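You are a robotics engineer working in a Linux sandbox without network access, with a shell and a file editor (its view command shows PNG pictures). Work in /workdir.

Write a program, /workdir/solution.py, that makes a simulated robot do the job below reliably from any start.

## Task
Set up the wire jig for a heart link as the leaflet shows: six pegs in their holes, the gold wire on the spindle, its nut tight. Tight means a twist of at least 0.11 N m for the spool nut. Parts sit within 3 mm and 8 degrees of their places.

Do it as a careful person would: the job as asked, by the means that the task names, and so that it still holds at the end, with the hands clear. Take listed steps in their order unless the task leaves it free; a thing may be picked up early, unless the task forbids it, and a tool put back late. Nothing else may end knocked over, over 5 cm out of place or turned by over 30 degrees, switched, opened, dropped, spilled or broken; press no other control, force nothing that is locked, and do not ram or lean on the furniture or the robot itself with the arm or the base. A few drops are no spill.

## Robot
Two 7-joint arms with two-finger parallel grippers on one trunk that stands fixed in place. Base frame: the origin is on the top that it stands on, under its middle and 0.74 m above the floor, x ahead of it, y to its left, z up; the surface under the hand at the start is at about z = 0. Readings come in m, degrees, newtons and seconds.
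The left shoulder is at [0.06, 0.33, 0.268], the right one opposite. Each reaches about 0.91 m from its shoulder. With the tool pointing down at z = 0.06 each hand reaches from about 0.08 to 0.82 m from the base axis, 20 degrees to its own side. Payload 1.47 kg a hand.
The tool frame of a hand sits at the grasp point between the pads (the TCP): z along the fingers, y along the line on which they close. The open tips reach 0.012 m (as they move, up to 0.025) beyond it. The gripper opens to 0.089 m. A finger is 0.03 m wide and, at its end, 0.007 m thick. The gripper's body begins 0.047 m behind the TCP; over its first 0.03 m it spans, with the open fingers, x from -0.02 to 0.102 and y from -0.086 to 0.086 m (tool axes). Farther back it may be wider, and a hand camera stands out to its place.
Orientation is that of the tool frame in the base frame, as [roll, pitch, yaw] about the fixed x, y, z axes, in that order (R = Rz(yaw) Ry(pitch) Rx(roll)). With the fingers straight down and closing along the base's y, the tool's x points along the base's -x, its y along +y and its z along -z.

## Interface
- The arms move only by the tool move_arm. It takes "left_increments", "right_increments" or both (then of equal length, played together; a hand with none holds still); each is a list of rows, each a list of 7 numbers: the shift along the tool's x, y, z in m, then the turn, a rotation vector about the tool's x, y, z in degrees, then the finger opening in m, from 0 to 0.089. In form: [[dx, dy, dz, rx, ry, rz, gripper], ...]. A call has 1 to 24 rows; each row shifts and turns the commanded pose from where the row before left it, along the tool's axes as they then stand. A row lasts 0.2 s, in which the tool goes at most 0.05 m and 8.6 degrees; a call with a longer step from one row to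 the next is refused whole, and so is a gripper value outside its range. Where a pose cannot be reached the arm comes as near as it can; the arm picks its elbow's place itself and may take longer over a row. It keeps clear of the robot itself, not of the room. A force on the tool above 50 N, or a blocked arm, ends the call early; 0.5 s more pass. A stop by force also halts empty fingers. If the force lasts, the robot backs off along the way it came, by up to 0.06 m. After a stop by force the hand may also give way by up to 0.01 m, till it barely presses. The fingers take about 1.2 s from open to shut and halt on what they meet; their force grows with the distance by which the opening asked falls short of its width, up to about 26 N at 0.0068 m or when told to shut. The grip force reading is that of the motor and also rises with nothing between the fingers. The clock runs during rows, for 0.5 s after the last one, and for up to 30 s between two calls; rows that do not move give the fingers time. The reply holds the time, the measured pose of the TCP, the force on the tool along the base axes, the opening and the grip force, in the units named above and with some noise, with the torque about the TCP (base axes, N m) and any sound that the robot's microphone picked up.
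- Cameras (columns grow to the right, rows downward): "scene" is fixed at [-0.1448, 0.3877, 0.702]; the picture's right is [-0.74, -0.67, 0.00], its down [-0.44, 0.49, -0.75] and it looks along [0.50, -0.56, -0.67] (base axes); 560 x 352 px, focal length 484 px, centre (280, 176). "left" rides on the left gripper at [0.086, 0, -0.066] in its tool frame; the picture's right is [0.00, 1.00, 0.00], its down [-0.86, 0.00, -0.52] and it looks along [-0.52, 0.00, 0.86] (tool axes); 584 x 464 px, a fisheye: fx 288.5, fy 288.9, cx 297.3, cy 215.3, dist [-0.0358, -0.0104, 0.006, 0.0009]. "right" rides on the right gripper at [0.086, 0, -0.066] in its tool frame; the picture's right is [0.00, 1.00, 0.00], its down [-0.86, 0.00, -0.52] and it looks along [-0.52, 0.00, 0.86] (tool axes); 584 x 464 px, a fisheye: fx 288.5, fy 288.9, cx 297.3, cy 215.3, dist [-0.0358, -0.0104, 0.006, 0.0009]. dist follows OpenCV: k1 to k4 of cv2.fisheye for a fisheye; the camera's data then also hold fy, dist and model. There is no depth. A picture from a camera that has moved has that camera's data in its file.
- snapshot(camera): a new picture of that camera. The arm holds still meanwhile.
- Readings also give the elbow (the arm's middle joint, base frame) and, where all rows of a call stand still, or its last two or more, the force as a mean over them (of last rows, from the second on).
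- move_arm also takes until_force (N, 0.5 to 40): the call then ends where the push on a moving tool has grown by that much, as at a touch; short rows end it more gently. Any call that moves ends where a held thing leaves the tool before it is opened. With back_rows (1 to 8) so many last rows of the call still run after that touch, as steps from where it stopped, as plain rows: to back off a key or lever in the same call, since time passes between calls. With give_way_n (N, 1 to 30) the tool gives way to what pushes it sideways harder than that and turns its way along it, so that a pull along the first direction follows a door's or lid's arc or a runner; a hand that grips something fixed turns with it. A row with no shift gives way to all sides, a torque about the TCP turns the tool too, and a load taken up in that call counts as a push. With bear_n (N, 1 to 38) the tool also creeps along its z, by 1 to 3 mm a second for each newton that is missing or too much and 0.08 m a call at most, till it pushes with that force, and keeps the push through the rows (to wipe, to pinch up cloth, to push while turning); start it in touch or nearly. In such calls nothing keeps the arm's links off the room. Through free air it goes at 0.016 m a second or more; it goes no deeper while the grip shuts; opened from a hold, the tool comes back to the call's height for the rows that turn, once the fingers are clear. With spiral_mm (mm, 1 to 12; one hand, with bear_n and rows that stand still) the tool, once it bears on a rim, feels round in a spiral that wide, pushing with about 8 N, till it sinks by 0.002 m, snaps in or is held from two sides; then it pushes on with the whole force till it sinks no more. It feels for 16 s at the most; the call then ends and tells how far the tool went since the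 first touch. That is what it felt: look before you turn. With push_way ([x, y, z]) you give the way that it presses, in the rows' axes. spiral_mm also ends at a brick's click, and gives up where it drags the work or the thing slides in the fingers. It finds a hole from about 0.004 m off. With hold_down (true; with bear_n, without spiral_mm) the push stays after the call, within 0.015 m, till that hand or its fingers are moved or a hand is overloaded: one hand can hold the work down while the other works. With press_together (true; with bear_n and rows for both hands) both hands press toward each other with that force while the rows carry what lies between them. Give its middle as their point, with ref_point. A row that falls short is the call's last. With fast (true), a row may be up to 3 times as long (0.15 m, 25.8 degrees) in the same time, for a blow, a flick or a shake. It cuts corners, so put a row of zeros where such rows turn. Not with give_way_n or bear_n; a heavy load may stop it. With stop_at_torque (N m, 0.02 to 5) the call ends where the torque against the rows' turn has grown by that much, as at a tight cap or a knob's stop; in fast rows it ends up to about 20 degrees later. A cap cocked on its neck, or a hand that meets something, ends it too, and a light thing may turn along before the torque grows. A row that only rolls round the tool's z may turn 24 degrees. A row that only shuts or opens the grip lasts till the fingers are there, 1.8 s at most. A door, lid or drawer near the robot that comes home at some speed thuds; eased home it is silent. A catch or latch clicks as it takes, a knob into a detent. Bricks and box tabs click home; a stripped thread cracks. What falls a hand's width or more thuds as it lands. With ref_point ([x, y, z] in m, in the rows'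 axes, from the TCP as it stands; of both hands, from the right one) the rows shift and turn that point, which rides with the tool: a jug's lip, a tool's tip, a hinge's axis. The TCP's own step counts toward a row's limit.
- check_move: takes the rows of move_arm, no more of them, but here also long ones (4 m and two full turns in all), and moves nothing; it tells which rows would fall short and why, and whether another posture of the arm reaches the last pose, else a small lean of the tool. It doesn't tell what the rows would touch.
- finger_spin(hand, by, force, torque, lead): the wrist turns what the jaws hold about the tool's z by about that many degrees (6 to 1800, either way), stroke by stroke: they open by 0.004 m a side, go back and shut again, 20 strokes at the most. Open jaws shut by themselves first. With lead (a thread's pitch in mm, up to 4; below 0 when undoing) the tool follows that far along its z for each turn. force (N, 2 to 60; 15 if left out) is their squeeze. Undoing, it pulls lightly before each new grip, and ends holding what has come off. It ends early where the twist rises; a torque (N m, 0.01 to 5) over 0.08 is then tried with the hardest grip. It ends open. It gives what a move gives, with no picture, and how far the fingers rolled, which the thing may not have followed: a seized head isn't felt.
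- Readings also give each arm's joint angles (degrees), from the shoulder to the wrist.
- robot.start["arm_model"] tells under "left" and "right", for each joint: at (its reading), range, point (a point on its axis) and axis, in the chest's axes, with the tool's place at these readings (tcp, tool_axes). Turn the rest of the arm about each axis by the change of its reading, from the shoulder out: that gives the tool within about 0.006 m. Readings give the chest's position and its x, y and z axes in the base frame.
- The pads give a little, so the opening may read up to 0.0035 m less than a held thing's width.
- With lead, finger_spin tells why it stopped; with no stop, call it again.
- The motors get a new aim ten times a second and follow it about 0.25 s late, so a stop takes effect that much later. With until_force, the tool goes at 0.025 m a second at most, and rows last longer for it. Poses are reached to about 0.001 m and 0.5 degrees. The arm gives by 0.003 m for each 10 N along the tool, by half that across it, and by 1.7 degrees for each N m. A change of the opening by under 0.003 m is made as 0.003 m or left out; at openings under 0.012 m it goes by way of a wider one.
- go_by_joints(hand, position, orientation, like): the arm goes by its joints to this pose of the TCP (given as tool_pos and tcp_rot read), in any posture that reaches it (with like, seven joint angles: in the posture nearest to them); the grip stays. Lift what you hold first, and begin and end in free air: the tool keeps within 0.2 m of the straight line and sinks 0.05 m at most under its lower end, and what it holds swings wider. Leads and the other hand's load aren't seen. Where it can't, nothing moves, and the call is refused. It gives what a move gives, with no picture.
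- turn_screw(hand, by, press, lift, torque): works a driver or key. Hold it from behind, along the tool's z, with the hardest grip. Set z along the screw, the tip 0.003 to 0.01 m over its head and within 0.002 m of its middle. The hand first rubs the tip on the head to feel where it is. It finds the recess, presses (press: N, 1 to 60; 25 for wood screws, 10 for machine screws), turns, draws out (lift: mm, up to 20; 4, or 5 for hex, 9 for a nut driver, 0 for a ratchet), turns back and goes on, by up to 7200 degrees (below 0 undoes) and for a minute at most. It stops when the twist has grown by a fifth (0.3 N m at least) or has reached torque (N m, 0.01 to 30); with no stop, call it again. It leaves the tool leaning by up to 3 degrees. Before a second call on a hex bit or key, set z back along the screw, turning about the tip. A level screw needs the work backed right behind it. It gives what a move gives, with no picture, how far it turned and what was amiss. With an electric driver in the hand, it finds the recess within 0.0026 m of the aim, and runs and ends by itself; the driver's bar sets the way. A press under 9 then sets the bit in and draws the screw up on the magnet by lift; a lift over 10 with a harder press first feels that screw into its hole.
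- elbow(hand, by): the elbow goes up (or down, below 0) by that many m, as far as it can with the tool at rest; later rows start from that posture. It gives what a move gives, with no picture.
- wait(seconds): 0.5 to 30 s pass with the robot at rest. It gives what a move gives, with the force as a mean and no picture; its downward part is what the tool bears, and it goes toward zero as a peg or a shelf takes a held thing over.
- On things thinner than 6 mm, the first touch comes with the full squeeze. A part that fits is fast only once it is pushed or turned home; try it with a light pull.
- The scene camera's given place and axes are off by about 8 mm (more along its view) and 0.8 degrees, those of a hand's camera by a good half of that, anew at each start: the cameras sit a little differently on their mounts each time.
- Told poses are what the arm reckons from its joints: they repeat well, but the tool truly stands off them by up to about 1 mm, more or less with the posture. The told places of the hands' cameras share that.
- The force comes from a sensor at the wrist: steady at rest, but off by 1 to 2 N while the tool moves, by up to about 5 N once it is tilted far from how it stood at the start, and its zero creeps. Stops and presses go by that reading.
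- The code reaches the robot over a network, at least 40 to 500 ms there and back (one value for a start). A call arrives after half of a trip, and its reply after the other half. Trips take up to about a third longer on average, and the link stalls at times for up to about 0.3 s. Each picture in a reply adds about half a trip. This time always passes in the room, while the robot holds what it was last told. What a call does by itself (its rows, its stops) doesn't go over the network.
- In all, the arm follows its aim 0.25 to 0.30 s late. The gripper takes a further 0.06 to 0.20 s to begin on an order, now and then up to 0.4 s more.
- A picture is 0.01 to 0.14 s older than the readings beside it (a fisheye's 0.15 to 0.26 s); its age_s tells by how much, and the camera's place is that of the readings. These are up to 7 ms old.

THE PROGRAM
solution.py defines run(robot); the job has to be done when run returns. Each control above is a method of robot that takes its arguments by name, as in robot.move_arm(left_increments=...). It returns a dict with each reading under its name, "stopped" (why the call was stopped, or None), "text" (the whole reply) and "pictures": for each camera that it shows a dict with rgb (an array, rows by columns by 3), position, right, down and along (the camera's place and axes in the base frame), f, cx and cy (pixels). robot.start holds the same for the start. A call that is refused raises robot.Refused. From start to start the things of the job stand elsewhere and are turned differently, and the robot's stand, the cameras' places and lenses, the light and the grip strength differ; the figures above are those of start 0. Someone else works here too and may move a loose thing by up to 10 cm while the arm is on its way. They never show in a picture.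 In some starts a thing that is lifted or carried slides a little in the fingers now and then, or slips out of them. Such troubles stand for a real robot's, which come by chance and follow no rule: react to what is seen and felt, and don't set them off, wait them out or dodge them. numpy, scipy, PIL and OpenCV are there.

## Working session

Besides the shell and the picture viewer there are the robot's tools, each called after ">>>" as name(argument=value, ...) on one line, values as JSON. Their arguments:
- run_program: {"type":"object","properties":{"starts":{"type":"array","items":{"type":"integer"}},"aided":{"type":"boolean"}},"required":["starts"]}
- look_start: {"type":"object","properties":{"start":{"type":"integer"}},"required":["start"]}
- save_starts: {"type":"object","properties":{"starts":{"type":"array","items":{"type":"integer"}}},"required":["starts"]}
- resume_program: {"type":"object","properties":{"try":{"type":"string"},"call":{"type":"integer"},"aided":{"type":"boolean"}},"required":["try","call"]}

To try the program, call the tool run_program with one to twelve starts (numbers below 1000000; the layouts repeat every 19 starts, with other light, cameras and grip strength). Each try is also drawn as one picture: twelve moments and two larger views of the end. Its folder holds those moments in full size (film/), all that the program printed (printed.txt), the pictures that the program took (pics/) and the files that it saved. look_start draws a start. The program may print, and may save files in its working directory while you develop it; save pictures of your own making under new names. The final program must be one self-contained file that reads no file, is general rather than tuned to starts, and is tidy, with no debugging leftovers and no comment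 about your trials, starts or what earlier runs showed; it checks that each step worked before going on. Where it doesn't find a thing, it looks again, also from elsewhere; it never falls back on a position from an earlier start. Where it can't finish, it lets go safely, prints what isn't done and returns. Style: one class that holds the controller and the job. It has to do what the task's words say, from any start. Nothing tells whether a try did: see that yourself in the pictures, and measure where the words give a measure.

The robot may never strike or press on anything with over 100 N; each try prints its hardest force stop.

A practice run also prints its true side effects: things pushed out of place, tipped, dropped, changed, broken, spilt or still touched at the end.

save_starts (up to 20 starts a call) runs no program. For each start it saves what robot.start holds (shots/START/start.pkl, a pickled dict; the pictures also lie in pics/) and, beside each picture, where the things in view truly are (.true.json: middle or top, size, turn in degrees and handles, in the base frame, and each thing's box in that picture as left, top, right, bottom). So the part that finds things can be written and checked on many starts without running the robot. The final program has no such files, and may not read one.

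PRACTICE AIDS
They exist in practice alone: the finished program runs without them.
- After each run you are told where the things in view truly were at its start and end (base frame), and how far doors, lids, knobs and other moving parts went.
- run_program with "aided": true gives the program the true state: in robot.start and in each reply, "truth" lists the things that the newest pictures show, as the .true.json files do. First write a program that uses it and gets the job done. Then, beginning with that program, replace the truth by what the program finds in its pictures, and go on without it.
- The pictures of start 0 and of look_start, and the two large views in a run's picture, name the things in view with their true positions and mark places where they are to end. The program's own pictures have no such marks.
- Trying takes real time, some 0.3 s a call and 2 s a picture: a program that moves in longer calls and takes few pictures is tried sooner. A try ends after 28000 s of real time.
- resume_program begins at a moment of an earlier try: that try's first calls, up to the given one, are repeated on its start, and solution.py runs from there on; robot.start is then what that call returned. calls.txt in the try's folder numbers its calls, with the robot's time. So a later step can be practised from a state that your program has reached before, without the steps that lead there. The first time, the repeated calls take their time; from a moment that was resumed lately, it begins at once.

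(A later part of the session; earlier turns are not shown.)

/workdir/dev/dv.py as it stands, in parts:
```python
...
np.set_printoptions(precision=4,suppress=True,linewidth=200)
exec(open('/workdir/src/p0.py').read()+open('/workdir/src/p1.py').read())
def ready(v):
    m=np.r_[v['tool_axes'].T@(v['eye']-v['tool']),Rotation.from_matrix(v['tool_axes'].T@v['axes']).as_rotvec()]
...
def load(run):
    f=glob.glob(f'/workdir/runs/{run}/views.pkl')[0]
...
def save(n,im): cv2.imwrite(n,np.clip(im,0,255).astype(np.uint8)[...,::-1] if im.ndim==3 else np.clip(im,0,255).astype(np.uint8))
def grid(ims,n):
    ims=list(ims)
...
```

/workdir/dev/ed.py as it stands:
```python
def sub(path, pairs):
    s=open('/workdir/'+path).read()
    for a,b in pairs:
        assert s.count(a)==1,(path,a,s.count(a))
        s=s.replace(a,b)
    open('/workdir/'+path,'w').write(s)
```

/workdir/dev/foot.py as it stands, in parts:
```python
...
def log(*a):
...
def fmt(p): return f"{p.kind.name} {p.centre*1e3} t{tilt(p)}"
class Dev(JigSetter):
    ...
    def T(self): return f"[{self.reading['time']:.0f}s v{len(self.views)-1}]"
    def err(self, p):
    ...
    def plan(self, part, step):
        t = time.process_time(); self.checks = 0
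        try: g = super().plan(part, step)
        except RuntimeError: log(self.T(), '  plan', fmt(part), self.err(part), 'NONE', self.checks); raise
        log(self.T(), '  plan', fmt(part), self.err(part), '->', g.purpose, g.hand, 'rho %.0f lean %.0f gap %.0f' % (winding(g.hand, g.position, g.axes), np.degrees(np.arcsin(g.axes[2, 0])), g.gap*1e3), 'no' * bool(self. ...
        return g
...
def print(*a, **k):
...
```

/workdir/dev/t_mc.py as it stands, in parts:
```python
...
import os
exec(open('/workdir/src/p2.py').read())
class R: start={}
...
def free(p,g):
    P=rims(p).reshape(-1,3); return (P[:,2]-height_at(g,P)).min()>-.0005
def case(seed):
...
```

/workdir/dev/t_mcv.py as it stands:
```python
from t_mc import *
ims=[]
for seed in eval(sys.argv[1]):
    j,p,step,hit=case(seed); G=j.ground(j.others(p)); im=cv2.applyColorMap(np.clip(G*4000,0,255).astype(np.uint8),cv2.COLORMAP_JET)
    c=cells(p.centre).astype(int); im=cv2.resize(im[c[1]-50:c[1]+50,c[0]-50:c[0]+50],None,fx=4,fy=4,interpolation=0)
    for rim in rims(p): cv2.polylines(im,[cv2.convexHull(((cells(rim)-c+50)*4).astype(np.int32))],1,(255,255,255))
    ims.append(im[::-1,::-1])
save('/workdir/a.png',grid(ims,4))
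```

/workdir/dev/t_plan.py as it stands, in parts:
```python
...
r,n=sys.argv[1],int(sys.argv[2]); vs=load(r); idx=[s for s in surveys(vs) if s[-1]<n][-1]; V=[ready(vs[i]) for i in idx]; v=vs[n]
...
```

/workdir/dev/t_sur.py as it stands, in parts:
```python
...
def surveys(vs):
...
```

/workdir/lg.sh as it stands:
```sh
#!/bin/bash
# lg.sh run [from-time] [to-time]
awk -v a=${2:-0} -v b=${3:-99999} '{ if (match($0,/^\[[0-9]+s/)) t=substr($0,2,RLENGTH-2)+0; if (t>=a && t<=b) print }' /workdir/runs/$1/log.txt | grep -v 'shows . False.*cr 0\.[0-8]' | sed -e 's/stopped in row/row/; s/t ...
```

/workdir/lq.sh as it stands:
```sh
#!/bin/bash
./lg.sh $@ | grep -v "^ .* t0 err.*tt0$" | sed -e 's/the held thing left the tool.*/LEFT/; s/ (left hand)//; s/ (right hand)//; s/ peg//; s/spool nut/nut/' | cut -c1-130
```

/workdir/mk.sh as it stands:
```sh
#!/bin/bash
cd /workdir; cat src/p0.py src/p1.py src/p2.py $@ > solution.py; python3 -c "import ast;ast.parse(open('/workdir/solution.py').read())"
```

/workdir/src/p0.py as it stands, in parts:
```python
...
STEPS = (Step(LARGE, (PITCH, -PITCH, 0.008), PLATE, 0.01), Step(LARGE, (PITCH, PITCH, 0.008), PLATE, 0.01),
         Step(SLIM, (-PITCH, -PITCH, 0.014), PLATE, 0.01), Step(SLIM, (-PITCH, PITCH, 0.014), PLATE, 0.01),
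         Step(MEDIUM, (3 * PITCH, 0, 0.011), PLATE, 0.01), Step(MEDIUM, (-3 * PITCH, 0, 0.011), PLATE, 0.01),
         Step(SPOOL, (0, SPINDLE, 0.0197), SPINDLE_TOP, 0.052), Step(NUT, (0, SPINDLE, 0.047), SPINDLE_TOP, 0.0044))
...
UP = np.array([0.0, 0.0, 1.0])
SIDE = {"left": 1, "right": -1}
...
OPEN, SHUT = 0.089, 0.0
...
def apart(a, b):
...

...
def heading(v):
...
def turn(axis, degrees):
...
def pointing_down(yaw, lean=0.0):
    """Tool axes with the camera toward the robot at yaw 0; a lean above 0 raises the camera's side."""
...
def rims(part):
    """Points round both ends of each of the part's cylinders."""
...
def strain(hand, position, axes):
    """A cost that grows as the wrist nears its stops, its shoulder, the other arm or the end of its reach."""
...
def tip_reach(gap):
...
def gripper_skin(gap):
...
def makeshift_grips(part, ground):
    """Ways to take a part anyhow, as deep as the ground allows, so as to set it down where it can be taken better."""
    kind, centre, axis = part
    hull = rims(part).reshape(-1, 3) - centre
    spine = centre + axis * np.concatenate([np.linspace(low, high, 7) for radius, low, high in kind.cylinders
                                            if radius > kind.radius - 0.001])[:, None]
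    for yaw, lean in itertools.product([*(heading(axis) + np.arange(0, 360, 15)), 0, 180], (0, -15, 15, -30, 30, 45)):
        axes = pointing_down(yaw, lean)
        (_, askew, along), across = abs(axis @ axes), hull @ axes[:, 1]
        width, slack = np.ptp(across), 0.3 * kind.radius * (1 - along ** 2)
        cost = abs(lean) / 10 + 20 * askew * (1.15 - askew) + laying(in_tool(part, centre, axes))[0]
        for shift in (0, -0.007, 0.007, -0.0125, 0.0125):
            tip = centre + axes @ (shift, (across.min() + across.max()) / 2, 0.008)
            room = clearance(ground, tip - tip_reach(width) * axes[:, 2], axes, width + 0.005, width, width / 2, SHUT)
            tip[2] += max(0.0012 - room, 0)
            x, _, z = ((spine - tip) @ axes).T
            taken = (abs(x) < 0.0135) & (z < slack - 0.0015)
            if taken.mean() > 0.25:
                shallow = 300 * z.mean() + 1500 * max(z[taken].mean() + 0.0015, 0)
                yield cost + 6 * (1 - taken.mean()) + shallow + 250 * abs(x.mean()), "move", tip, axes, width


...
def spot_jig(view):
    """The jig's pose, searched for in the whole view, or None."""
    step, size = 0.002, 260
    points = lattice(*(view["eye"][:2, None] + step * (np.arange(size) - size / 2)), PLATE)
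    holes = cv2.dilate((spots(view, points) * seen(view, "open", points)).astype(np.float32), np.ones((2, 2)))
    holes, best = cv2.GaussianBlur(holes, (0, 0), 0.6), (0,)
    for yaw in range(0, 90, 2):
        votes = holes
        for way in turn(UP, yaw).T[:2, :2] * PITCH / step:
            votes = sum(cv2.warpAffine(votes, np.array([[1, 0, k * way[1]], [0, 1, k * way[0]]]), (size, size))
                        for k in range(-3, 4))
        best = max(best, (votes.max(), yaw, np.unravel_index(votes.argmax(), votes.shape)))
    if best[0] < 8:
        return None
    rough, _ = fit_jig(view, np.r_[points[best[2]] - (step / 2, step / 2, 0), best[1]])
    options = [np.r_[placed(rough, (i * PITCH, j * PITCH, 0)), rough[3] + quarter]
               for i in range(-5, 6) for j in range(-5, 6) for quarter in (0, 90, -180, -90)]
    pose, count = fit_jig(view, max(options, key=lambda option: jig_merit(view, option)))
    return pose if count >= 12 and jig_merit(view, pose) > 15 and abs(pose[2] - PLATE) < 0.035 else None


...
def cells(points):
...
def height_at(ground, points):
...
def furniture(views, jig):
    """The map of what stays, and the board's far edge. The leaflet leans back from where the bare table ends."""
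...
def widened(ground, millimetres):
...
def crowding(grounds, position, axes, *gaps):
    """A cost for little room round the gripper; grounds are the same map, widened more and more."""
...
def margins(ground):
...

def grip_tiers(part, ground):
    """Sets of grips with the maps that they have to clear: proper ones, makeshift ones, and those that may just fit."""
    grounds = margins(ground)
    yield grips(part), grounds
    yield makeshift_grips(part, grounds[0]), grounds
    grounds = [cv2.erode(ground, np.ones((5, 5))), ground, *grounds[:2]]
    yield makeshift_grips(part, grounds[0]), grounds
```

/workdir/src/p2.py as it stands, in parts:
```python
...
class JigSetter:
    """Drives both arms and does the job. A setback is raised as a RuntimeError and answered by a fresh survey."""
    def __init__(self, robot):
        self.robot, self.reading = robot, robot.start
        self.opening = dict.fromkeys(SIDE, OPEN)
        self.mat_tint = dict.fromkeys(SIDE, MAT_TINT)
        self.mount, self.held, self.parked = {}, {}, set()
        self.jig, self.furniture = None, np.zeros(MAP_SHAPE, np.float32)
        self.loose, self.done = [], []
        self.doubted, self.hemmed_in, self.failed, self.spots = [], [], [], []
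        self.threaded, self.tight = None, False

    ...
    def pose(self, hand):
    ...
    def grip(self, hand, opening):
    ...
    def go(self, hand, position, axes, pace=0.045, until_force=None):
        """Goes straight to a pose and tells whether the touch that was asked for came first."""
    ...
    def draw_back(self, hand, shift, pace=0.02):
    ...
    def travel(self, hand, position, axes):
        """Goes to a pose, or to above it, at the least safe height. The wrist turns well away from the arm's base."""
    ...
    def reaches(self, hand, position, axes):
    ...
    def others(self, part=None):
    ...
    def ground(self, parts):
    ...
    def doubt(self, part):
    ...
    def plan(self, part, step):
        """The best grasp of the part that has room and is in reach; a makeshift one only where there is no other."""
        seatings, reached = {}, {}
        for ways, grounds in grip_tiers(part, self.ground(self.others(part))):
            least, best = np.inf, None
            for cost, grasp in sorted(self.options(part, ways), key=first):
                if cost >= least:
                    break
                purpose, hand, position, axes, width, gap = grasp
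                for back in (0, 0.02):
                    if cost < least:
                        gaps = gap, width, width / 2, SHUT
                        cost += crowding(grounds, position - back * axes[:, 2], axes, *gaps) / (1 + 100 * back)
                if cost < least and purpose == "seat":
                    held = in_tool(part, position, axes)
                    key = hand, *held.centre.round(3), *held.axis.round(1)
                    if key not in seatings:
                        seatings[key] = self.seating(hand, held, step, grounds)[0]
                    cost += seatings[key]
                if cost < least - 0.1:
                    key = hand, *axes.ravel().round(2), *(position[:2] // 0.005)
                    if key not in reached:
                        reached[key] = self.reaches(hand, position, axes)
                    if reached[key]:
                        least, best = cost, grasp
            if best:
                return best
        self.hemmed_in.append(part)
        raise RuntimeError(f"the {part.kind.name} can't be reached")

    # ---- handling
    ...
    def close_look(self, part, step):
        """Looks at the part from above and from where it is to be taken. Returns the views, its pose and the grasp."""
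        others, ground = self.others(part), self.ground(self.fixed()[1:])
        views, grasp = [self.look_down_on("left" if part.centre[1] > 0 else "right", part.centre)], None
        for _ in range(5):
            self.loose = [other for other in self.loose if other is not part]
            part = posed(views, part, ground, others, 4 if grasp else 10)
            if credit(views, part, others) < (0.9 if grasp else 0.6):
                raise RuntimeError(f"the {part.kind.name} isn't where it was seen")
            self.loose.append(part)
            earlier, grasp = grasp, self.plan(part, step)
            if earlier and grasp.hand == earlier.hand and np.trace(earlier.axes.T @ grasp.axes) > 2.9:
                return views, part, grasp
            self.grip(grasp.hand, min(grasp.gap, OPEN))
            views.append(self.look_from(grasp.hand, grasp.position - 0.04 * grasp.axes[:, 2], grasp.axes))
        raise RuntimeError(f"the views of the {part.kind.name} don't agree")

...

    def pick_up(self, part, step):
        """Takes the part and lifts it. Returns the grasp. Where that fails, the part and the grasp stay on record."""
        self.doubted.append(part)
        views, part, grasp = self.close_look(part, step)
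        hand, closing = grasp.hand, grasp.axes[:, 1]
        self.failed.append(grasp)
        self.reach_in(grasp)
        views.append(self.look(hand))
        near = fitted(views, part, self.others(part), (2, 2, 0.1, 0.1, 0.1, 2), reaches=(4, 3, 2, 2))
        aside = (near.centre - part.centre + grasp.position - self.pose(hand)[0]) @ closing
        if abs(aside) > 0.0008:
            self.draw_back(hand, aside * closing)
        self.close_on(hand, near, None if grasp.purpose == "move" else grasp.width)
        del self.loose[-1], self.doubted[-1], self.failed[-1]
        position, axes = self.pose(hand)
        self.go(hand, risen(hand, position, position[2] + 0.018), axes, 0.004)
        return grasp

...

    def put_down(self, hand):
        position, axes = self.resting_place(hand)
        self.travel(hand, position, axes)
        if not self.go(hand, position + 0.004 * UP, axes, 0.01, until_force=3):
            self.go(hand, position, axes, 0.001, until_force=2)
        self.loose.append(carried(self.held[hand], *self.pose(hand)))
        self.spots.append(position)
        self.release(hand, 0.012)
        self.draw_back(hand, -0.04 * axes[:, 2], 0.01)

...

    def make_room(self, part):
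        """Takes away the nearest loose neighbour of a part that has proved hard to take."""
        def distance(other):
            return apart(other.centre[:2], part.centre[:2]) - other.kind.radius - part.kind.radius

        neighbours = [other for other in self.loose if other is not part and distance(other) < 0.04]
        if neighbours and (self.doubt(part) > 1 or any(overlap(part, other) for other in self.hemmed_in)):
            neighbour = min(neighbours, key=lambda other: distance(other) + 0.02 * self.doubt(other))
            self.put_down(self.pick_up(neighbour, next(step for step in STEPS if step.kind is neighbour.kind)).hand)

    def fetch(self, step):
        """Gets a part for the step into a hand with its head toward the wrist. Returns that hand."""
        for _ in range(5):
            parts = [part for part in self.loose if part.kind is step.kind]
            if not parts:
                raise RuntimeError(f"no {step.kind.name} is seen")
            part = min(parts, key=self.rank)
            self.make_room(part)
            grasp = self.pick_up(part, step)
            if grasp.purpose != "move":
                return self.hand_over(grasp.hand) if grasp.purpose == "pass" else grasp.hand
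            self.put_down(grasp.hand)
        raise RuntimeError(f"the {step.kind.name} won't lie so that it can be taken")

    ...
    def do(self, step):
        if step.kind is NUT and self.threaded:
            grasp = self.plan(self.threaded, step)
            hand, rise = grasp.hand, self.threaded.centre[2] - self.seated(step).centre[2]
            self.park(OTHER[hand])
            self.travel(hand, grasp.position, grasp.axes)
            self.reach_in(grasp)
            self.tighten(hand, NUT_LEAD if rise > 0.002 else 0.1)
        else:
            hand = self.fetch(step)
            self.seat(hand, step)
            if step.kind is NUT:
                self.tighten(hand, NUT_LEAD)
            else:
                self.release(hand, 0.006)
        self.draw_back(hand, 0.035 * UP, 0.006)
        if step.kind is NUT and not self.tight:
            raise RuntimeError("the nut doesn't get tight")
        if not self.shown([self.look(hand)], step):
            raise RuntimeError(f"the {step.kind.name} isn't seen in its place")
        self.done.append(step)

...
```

```bash
cd /workdir/dev; python3 - <<'E'
from ed import sub
sub('src/p0.py',[('''            x, _, z = ((spine - tip) @ axes).T
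''','''            x, y, z = ((spine - tip) @ axes).T
'''),('if taken.mean() > 0.25:','if taken.mean() > np.clip(np.ptp(y) / 0.014, 0.25, 0.95):')])
sub('dev/t_mc.py',[("P=rims(p).reshape(-1,3); return","R=rims(p); P=np.vstack([np.linspace(r[:24],r[24:],8).reshape(-1,3) for r in R]); return")])
E
for a in "025_start76 71" "025_start76 97" "025_start84 76" "030_start110 124" "030_start110 111" "030_start113 55" "030_start113 74"; do python3 t_plan.py $a 2>&1 | sed -n '2p' | cut -c1-150; done;  (timeout 500 python3 t_mc.py 1 200 > o1.txt 2>&1 & timeout 500 python3 t_mc.py 200 400 > o2.txt 2>&1; wait); cat o1.txt o2.txt
```

```text
move left 0.04291535210906326 [-0.007   0.      0.0231]
move left 0.04291944715512752 [-0.007   0.      0.0181]
move right 0.03781743627134715 [0.007 0.    0.017]
move right 0.023987538888235925 [ 0.0023 -0.      0.0254]
move right 0.023999834185539495 [ 0.0023 -0.      0.0254]
Traceback (most recent call last):
Traceback (most recent call last):
123 medium peg [506. 103.   6.] jig [221. 201.] hd 24 hit None [] 2.2s
Counter({'move': 105, 'pass': 93, None: 1})
266 large peg [321.  84.  20.] jig [36. 82.] hd -123 hit None [('large peg', 24)] 2.3s
304 slim peg [333. -84.  41.] jig [-2. 14.] hd 73 hit None [('large peg', 32), ('large peg', 16), ('slim peg', 30)] 2.3s
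Counter({'pass': 101, 'move': 97, None: 2})
```

```bash
cd /workdir/dev; python3 - <<'E'
from ed import sub
sub('src/p0.py',[('''    for yaw, lean in itertools.product([*(heading(axis) + np.arange(0, 360, 15)), 0, 180], (0, -15, 15, -30, 30, 45)):
''','''    yaws = np.r_[heading(axis) + np.arange(0, 360, 15), 0, 90, 180, 270]
    for yaw, lean in itertools.product(yaws, (0, -15, 15, -30, 30, 45)):
'''),('for shift in (0, -0.007, 0.007, -0.0125, 0.0125):','for shift in np.linspace(-0.0125, 0.0125, 11):')])
E
for a in "025_start76 71" "025_start84 76" "030_start110 124" "030_start113 55" "030_start113 74"; do python3 t_plan.py $a 2>&1 | sed -n '2p' | cut -c1-150; done; python3 t_mc.py 123,266,304,33,221;  python3 t_mcv.py 266,304
```

```text
move left 0.04280723943718803 [-0.005   0.      0.0231]
move right 0.03997024345889634 [0.005  0.     0.0169]
move right 0.023987538888235925 [ 0.0023 -0.      0.0254]
Traceback (most recent call last):
move left 0.05087744956570597 [0.005  0.0036 0.0222]
123 medium peg [506. 103.   6.] jig [221. 201.] hd 24 hit None [] 4.7s
266 large peg [321.  84.  20.] jig [36. 82.] hd -123 hit None [('large peg', 24)] 4.3s
304 slim peg [333. -84.  41.] jig [-2. 14.] hd 73 hit None [('large peg', 32), ('large peg', 16), ('slim peg', 30)] 5.0s
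33 slim peg [287.  76.  13.] jig [-49. 124.] hd -155 hit ('move', 0) [] 2.7s
221 slim peg [264. 142.  13.] jig [-21. 140.] hd -110 hit ('move', 0) [] 2.8s
Counter({None: 3, 'move': 2})
```

View /workdir/a.png

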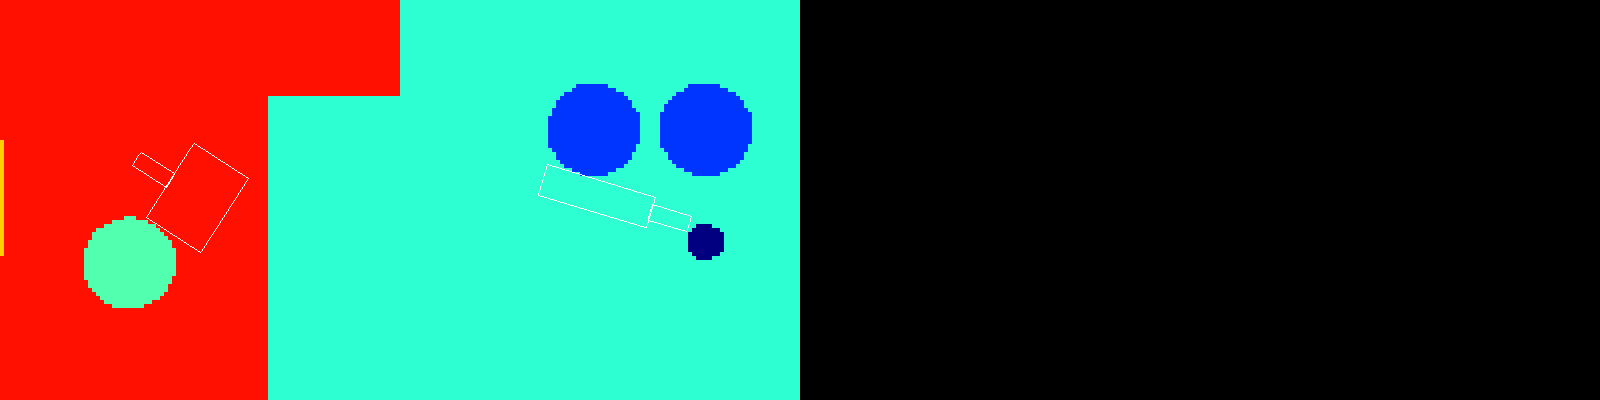

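```bash
cd /workdir/dev; python3 - <<'E'
from ed import sub
s=open('/workdir/src/p0.py').read()
s+='''

def drags(part, ground):
    """Ways to lay the shut fingertips on a part's top and draw it into the open: cost, position, axes, shift."""
    kind, centre, axis = part
    hull, along = rims(part).reshape(-1, 3), kind.half * axis * (1, 1, 0)
    crest, grounds = hull[hull[:, 2] > hull[:, 2].max() - 0.001].mean(0), margins(ground)
    room = cv2.distanceTransform((ground < centre[2]).astype(np.uint8), cv2.DIST_L2, 3) / 1000

    def freedom(shift):
        path = np.linspace(0.1, 1, 10)[:, None, None] * shift + np.linspace(centre - along, centre + along, 5)
        clear = height_at(room, path).min(1)
        return (np.minimum(clear, 0.03) * np.cumprod(clear > 0.7 * kind.radius - 0.002)).mean()

    shifts = sorted((0.03 * turn(UP, bearing)[0] for bearing in range(0, 360, 20)), key=freedom)[-3:]
    for shift, yaw, k, x, y in itertools.product(shifts, range(0, 360, 30), (-0.7, 0, 0.7), (-1, 0, 1), (-1, 0, 1)):
        axes = pointing_down(yaw)
        offset = axes @ (0.012 * x, 0.005 * y, 0)
        position = crest + k * along + offset + tip_reach(SHUT) * UP
        cost = abs(k) + abs(x) + abs(y) + 3000 * offset @ shift - 400 * freedom(shift)
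        for share in (0, 0.5, 1):
            if cost < np.inf:
                cost += crowding(grounds, position + share * shift, axes, SHUT) / 2
        yield cost, position, axes, shift
'''
open('/workdir/src/p0.py','w').write(s)
s=open('/workdir/src/p2.py').read()
a=s.index('    def make_room'); b=s.index('    def fetch')
s=s[:a]+s[b:]
open('/workdir/src/p2.py','w').write(s)
sub('src/p2.py',[('''        self.hemmed_in.append(part)
        raise RuntimeError(f"the {part.kind.name} can't be reached")
''','''        return None
'''),
('''        """The best grasp of the part that has room and is in reach; a makeshift one only where there is no other."""
''','''        """The best grasp of the part that has room and is in reach, or None. Makeshift ones come last."""
'''),
('''self.doubted, self.hemmed_in, self.failed, self.spots = [], [], [], []''','''self.doubted, self.failed, self.spots = [], [], []'''),
('''            part = min(parts, key=self.rank)
            self.make_room(part)
            grasp = self.pick_up(part, step)
''','''            grasp = self.pick_up(min(parts, key=self.rank), step)
'''),
('''            if earlier and grasp.hand == earlier.hand and np.trace(earlier.axes.T @ grasp.axes) > 2.9:
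''','''            if not grasp or earlier and grasp.hand == earlier.hand and np.trace(earlier.axes.T @ grasp.axes) > 2.9:
'''),
('''    def pick_up(self, part, step):
''','''    def make_room(self, part):
        """Takes a loose neighbour away from a part that is hemmed in, or else draws the part itself into the open."""
        for other in sorted(self.loose, key=lambda other: apart(other.centre, part.centre) - other.kind.radius):
            step = next(step for step in STEPS if step.kind is other.kind)
            close = apart(other.centre[:2], part.centre[:2]) < other.kind.radius + part.kind.radius + 0.04
            if close and other is not part and not self.doubt(other) and self.plan(other, step):
                self.put_down(self.pick_up(other, step).hand)
                return
        options = [(cost + strain(hand, position, axes), hand, position, axes, shift) for hand in SIDE
                   for cost, position, axes, shift in drags(part, self.ground(self.others(part)))]
        for cost, hand, position, axes, shift in sorted(options, key=first)[:40]:
            if cost < np.inf and self.reaches(hand, position, axes):
                self.grip(hand, SHUT)
                self.travel(hand, position, axes)
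                self.go(hand, position + 0.005 * UP, axes, 0.01, until_force=3)
                self.go(hand, position - 0.003 * UP, axes, 0.001, until_force=2)
                self.draw_back(hand, -0.001 * UP)
                self.go(hand, self.pose(hand)[0] + shift - 0.0005 * UP, axes, 0.002, until_force=8)
                self.draw_back(hand, 0.03 * UP, 0.005)
                return

    def pick_up(self, part, step):
'''),
('''        hand, closing = grasp.hand, grasp.axes[:, 1]
''','''        if not grasp or self.doubt(part) == 4:
            self.make_room(part)
            raise RuntimeError(f"the {part.kind.name} was hemmed in")
        hand, closing = grasp.hand, grasp.axes[:, 1]
'''),
('''            grasp = self.plan(self.threaded, step)
''','''            grasp = self.plan(self.threaded, step)
            if not grasp:
                raise RuntimeError("the nut on the spindle can't be reached")
''')])
sub('dev/foot.py',[('''        try: g = super().plan(part, step)
        except RuntimeError: log(self.T(), '  plan', fmt(part), self.err(part), 'NONE', self.checks); raise
''','''        g = super().plan(part, step)
        if not g: log(self.T(), '  plan', fmt(part), self.err(part), 'NONE', self.checks); return g
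'''),("    def put_down(self","""    def make_room(self, part):
        log(self.T(), '  make_room', fmt(part)); super().make_room(part); log(self.T(), '  made', [self.pose(h)[0]*1e3 for h in SIDE])
    def put_down(self""")])
E
cat > t_drag.py <<'E'
from t_mc import *
ims=[]
def show(j,p):
    G=j.ground(j.others(p)); t=time.time(); D=sorted(drags(p,G),key=first); c0,pos,axes,shift=D[0]; print(c0,pos-p.centre,shift,sum(d[0]<np.inf for d in D),time.time()-t)
    im=cv2.applyColorMap(np.clip(G*4000,0,255).astype(np.uint8),cv2.COLORMAP_JET)
    c=cells(p.centre).astype(int); im=cv2.resize(im[c[1]-50:c[1]+50,c[0]-50:c[0]+50],None,fx=4,fy=4,interpolation=0)
    for rim in rims(p): cv2.polylines(im,[cv2.convexHull(((cells(rim)-c+50)*4).astype(np.int32))],1,(255,255,255))
    for s in (0,1): cv2.polylines(im,[cv2.convexHull(((cells(pos+s*shift+gripper_skin(0)[:400]@axes.T)-c+50)*4).astype(np.int32))],1,(0,0,0),2-s)
    ims.append(im[::-1,::-1])
for seed in (304,123,266): j,p,step,hit=case(seed); show(j,p)
vs=load('030_start113'); idx=[s for s in surveys(vs) if s[-1]<55][-1]; v=vs[55]; j=JigSetter(R); j.jig=v['jig']; j.furniture,_=furniture([ready(vs[i]) for i in idx],j.jig); j.loose=[des(p) for p in v['loose']]; show(j,j.loose[-1])
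save('/workdir/a.png',grid(ims,4))
E
python3 t_drag.py; cd ..; awk '$2>402 && $2<408' runs/030_start113/calls.txt
```

```text
-3.3961640128593835 [-0.0122  0.0001  0.028 ] [-0.023   0.0193  0.    ] 48 0.7305865287780762
inf [ 0.0048 -0.0078  0.03  ] [-0.015  0.026  0.   ] 0 0.5551631450653076
-5.5006960213184355 [0.0028 0.0049 0.035 ] [0.023  0.0193 0.    ] 190 1.2230877876281738
0.15966158368522398 [-0.0083  0.0092  0.028 ] [-0.0282  0.0103  0.    ] 18 0.7839334011077881
228 403.1 s move_arm
229 404.9 s wait
```

View /workdir/a.png

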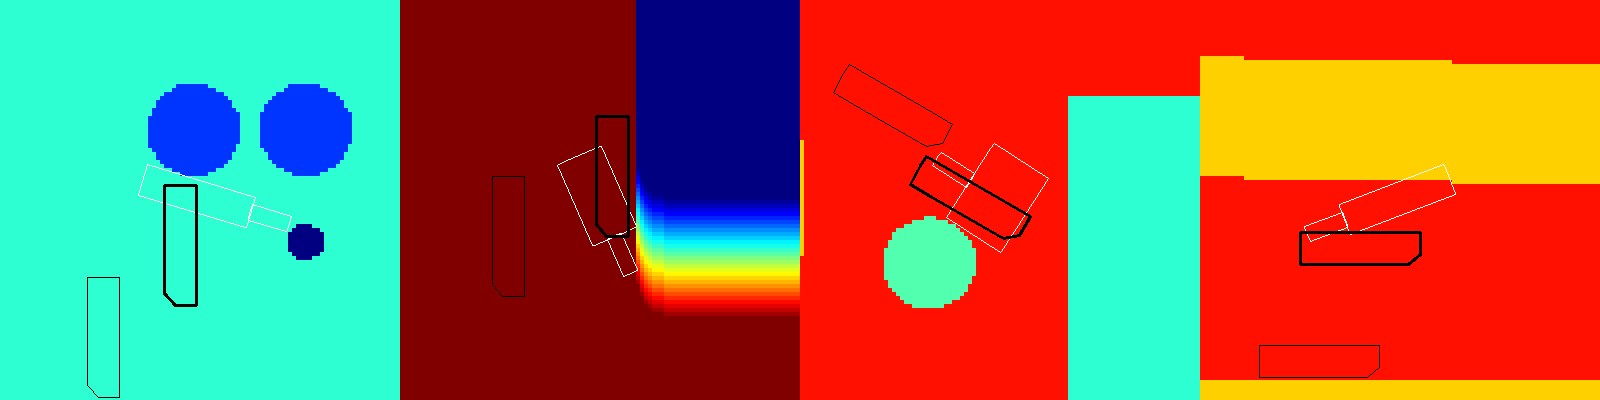

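```bash
cd /workdir; sed -i "s/^FORCE, FORCE_MAX = .*/FORCE, FORCE_MAX = {}, 3/; s/^STOP, SALT = .*/STOP, SALT = 4, 'a'/" dev/foot.py; ./mk.sh dev/foot.py
```

```text
(no output)
```

>>> resume_program(try="030_start113", call=229, aided=true)

```text
start 113: the program ran to its end; ended at 1325 s after 447 calls; force stops 0; side effects: none; picture: runs/031_start113/film.png
truly, at the start (base frame, m): large peg middle [0.422, -0.048, 0.022], turned -2.0 degrees; large peg middle [0.422, 0.086, 0.022], turned -23.0 degrees; slim peg middle [0.37, 0.115, 0.03], turned -90.0 degrees; slim peg middle [0.29, 0.17, 0.03], turned -90.0 degrees; medium peg middle [0.305, 0.254, 0.025], turned 154.0 degrees; medium peg middle [0.466, 0.099, 0.025], turned -2.0 degrees; jig spool middle [0.386, -0.29, 0.029], turned 33.0 degrees; spool nut middle [0.29, -0.384, 0.017], turned 119.0 degrees; wire jig middle [0.335, -0.13, 0.049], turned -90.0 degrees; work board middle [0.35, -0.13, 0.011], turned -90.0 degrees; leaflet middle [0.619, -0.135, 0.133], turned -89.0 degrees
truly, at the end (base frame, m): large peg middle [0.349, -0.084, 0.04], turned -89.0 degrees; large peg middle [0.349, -0.112, 0.04], turned -97.0 degrees; slim peg middle [0.321, -0.112, 0.046], turned 46.0 degrees; slim peg middle [0.321, -0.084, 0.046], turned 173.0 degrees; medium peg middle [0.466, 0.099, 0.025], turned -2.0 degrees; jig spool middle [0.386, -0.29, 0.029], turned 33.0 degrees; spool nut middle [0.29, -0.384, 0.017], turned 119.0 degrees; wire jig middle [0.335, -0.13, 0.049], turned -90.0 degrees; work board middle [0.35, -0.13, 0.011], turned -90.0 degrees; leaflet middle [0.619, -0.135, 0.133], turned -89.0 degrees
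- the slim peg was hemmed in.
- the slim peg was hemmed in.
- left the tool
GAVE UP
time 1324.3 views 89 cpu 273
```

```bash
cd /workdir; ./lq.sh 031_start113
```

```text
[443s v5] mount left [0.1 -3. 8.4 -9.6 -6.3 0.4] jig [333.8 -97.9 45.1 0.3]
[488s v11] mount right [0.3 -3.5 -9.4 -6.7 -3.4 -9.6] jig [338.8 -92.5 26.7 0.7]
[514s v15] shows 0 True [0.1 -0. -0.6] t 0 cr 1.58
[514s v15] shows 1 True [-0.1 0.2 -0.7] t 1 cr 1.45
[514s v15] shows 2 True [-0.1 0.4 -0.4] t 1 cr 1.49
[560s v21] survey 10 views cpu 20 done [0, 1, 2] jig [334.7 -96.9 37. 1.1] 
 slim [350.1 128.3 13.] t90 err[2.1 0.8 -0.] tt90
[560s v21] STEP 3 slim
[584s v22] plan slim [350. 128.5 13.] t90 err[1.9 1.1 -0.] tt90 NONE 0
[584s v22] make_room slim [350. 128.5 13.] t90
[598s v22] stop left [340.8 137.1 41.1] [0.7, -1.2, 1.1] row 7: touch
[606s v22] made [array([318.1, 156.4, 70.1]), array([329.9, -440.2, 250.])]
[606s v22] SETBACK the slim was hemmed in do/do/fetch/pick_up
[743s v38] survey 16 views cpu 61 done [0, 1, 2] jig [334.5 -96.5 37.1 1.1] 
 slim [347.8 127.9 13.] t90 err[1.1 0.6 -0.] tt90
[743s v38] STEP 3 slim
[784s v39] plan slim [348. 127.8 13.] t90 err[1.2 0.4 -0.] tt90 NONE 0
[784s v39] make_room slim [348. 127.8 13.] t90
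[784s v39] made [array([347.3, 194.2, 139.8]), array([329.9, -440.3, 249.8])]
[784s v39] SETBACK the slim was hemmed in do/do/fetch/pick_up
[1000s v63] survey 24 views cpu 125 done [0, 1, 2] jig [334.5 -96.7 37.1 1.1] 
 slim [347.4 127.7 13.] t90 err[0.7 0.4 0.] tt90
[1000s v63] STEP 3 slim
[1040s v64] plan slim [347.7 127.6 13.] t90 err[0.9 0.3 -0.] tt90 -> move left rho 215 lean 0 gap 54 
[1051s v65] plan slim [347.8 127.6 13.] t90 err[1.1 0.3 0.] tt90 -> move left rho 215 lean 0 gap 54 
[1070s v66] close left slim [347.9 127.8 13.] t90 err[1.2 0.5 -0.] tt90 gap 38.2 local [7.8 3.9 22.1]
[1082s v66] stop left [431.6 14.8 35.3] [0.4, -0.8, 1.1] row 5: touch
[1085s v66] put_down slim [439.3 14.8 13.2] t90 no 0
[1091s v67] plan slim [437.9 10.1 33.] t0 err[1.9 -4.9 15.] tt90 -> seat left rho 129 lean 20 gap 24 
[1108s v68] plan slim [437.3 10.2 13.] t90 err[-0. 0.1 -0.] tt90 -> pass right rho 241 lean 0 gap 24 
[1116s v69] plan slim [437.8 10.4 13.] t90 err[0.4 0.2 -0.] tt90 -> pass right rho 243 lean 0 gap 24 
[1131s v70] close right slim [438.6 10.5 13.] t90 err[1. 0.3 -0.] tt90 gap 7.9 local [-17.9 0. 22.5]
[1136s v70] stop right [421.3 18.5 146.4] [0.4, -0.7, -0.3] row 5: LEFT
[1136s v70] SETBACK the right arm fell short: row 5: LEFT
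[1210s v80] survey 10 views cpu 20 done [0, 1, 2] jig [334.7 -96.9 37.1 1.2] 
 slim [420.6 13.5 13.] t90 err[-1.6 3.5 0.] tt90
[1210s v80] STEP 3 slim
[1234s v81] plan slim [423.2 10.8 13.] t90 err[1.3 0.7 -0.] tt90 -> pass left rho 297 lean 0 gap 24 
[1244s v82] plan slim [423.3 11.1 13.] t90 err[1.3 1. -0.] tt90 -> pass left rho 298 lean 0 gap 24 
[1256s v83] close left slim [423.4 11.1 12.9] t90 err[1.2 1. -0.1] tt90 gap 7.9 local [-18.3 -0.2 22.6]
[1280s v85] close right slim [371.2 -0.9 240.9] t90 err[1.2 0.1 0.9] tt90 gap 7.9 local [-0.3 -0.1 26.2]
[1305s v86] in_hand d [0.2 0. 0.] ang 0.1 cr 1.52 foot 102.1 err[-0.4 0.8 1.1] tt2
[1312s v87] in_hand d [0. 0. 0.] ang 0.1 cr 1.47 foot 42.8 err[-0.6 1.5 0.8] tt2
[1320s v87] stop right [320.8 -82.7 78.4] [1.2, -1.2, 0.1] row 6: touch
[1324s v88] shows 3 True [-0.1 -0.1 -0.1] t 1 cr 1.63
```

```bash
cd /workdir/dev; python3 - <<'E'
from ed import sub
sub('src/p0.py',[('''def grip_tiers(part, ground):
''','''def scant_margins(ground):
    """Margins that let the gripper come as close as the map may be wrong; its sense of touch has to tell the rest."""
    return [cv2.erode(ground, np.ones((5, 5))), ground, widened(ground, 1), widened(ground, 2)]


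def grip_tiers(part, ground):
'''),('''    grounds = [cv2.erode(ground, np.ones((5, 5))), ground, *grounds[:2]]
''','''    grounds = scant_margins(ground)
'''),('.mean(0), margins(ground)','.mean(0), scant_margins(ground)'),
('''        cost = abs(k) + abs(x) + abs(y) + 3000 * offset @ shift - 400 * freedom(shift)
''','''        cost = abs(k) + abs(x) + abs(y) + 20000 * offset @ shift - 400 * freedom(shift)
'''),('position + share * shift, axes, SHUT) / 2','position + share * shift, axes, SHUT) / 3')])
sub('dev/t_drag.py',[('[:400]','[:900]')])
E
python3 t_drag.py; cd ..; ./mk.sh; awk 'length>120' solution.py; python3 -m pyflakes solution.py 2>&1 | head; wc -l solution.py; cp solution.py dev/final_a.py
```

```text
-5.930977237721282 [-0.0081 -0.0103  0.028 ] [-0.015  0.026  0.   ] 174 0.548532247543335
inf [ 0.0048 -0.0078  0.03  ] [-0.015  0.026  0.   ] 0 0.2627675533294678
-11.408949254262966 [-0.0076 -0.0011  0.035 ] [0.0282 0.0103 0.    ] 368 0.875178337097168
-3.9090784609465805 [-0.0033 -0.0028  0.028 ] [-0.0282  0.0103  0.    ] 54 0.5012047290802002
python3.13: No module named pyflakes
1403 solution.py
```

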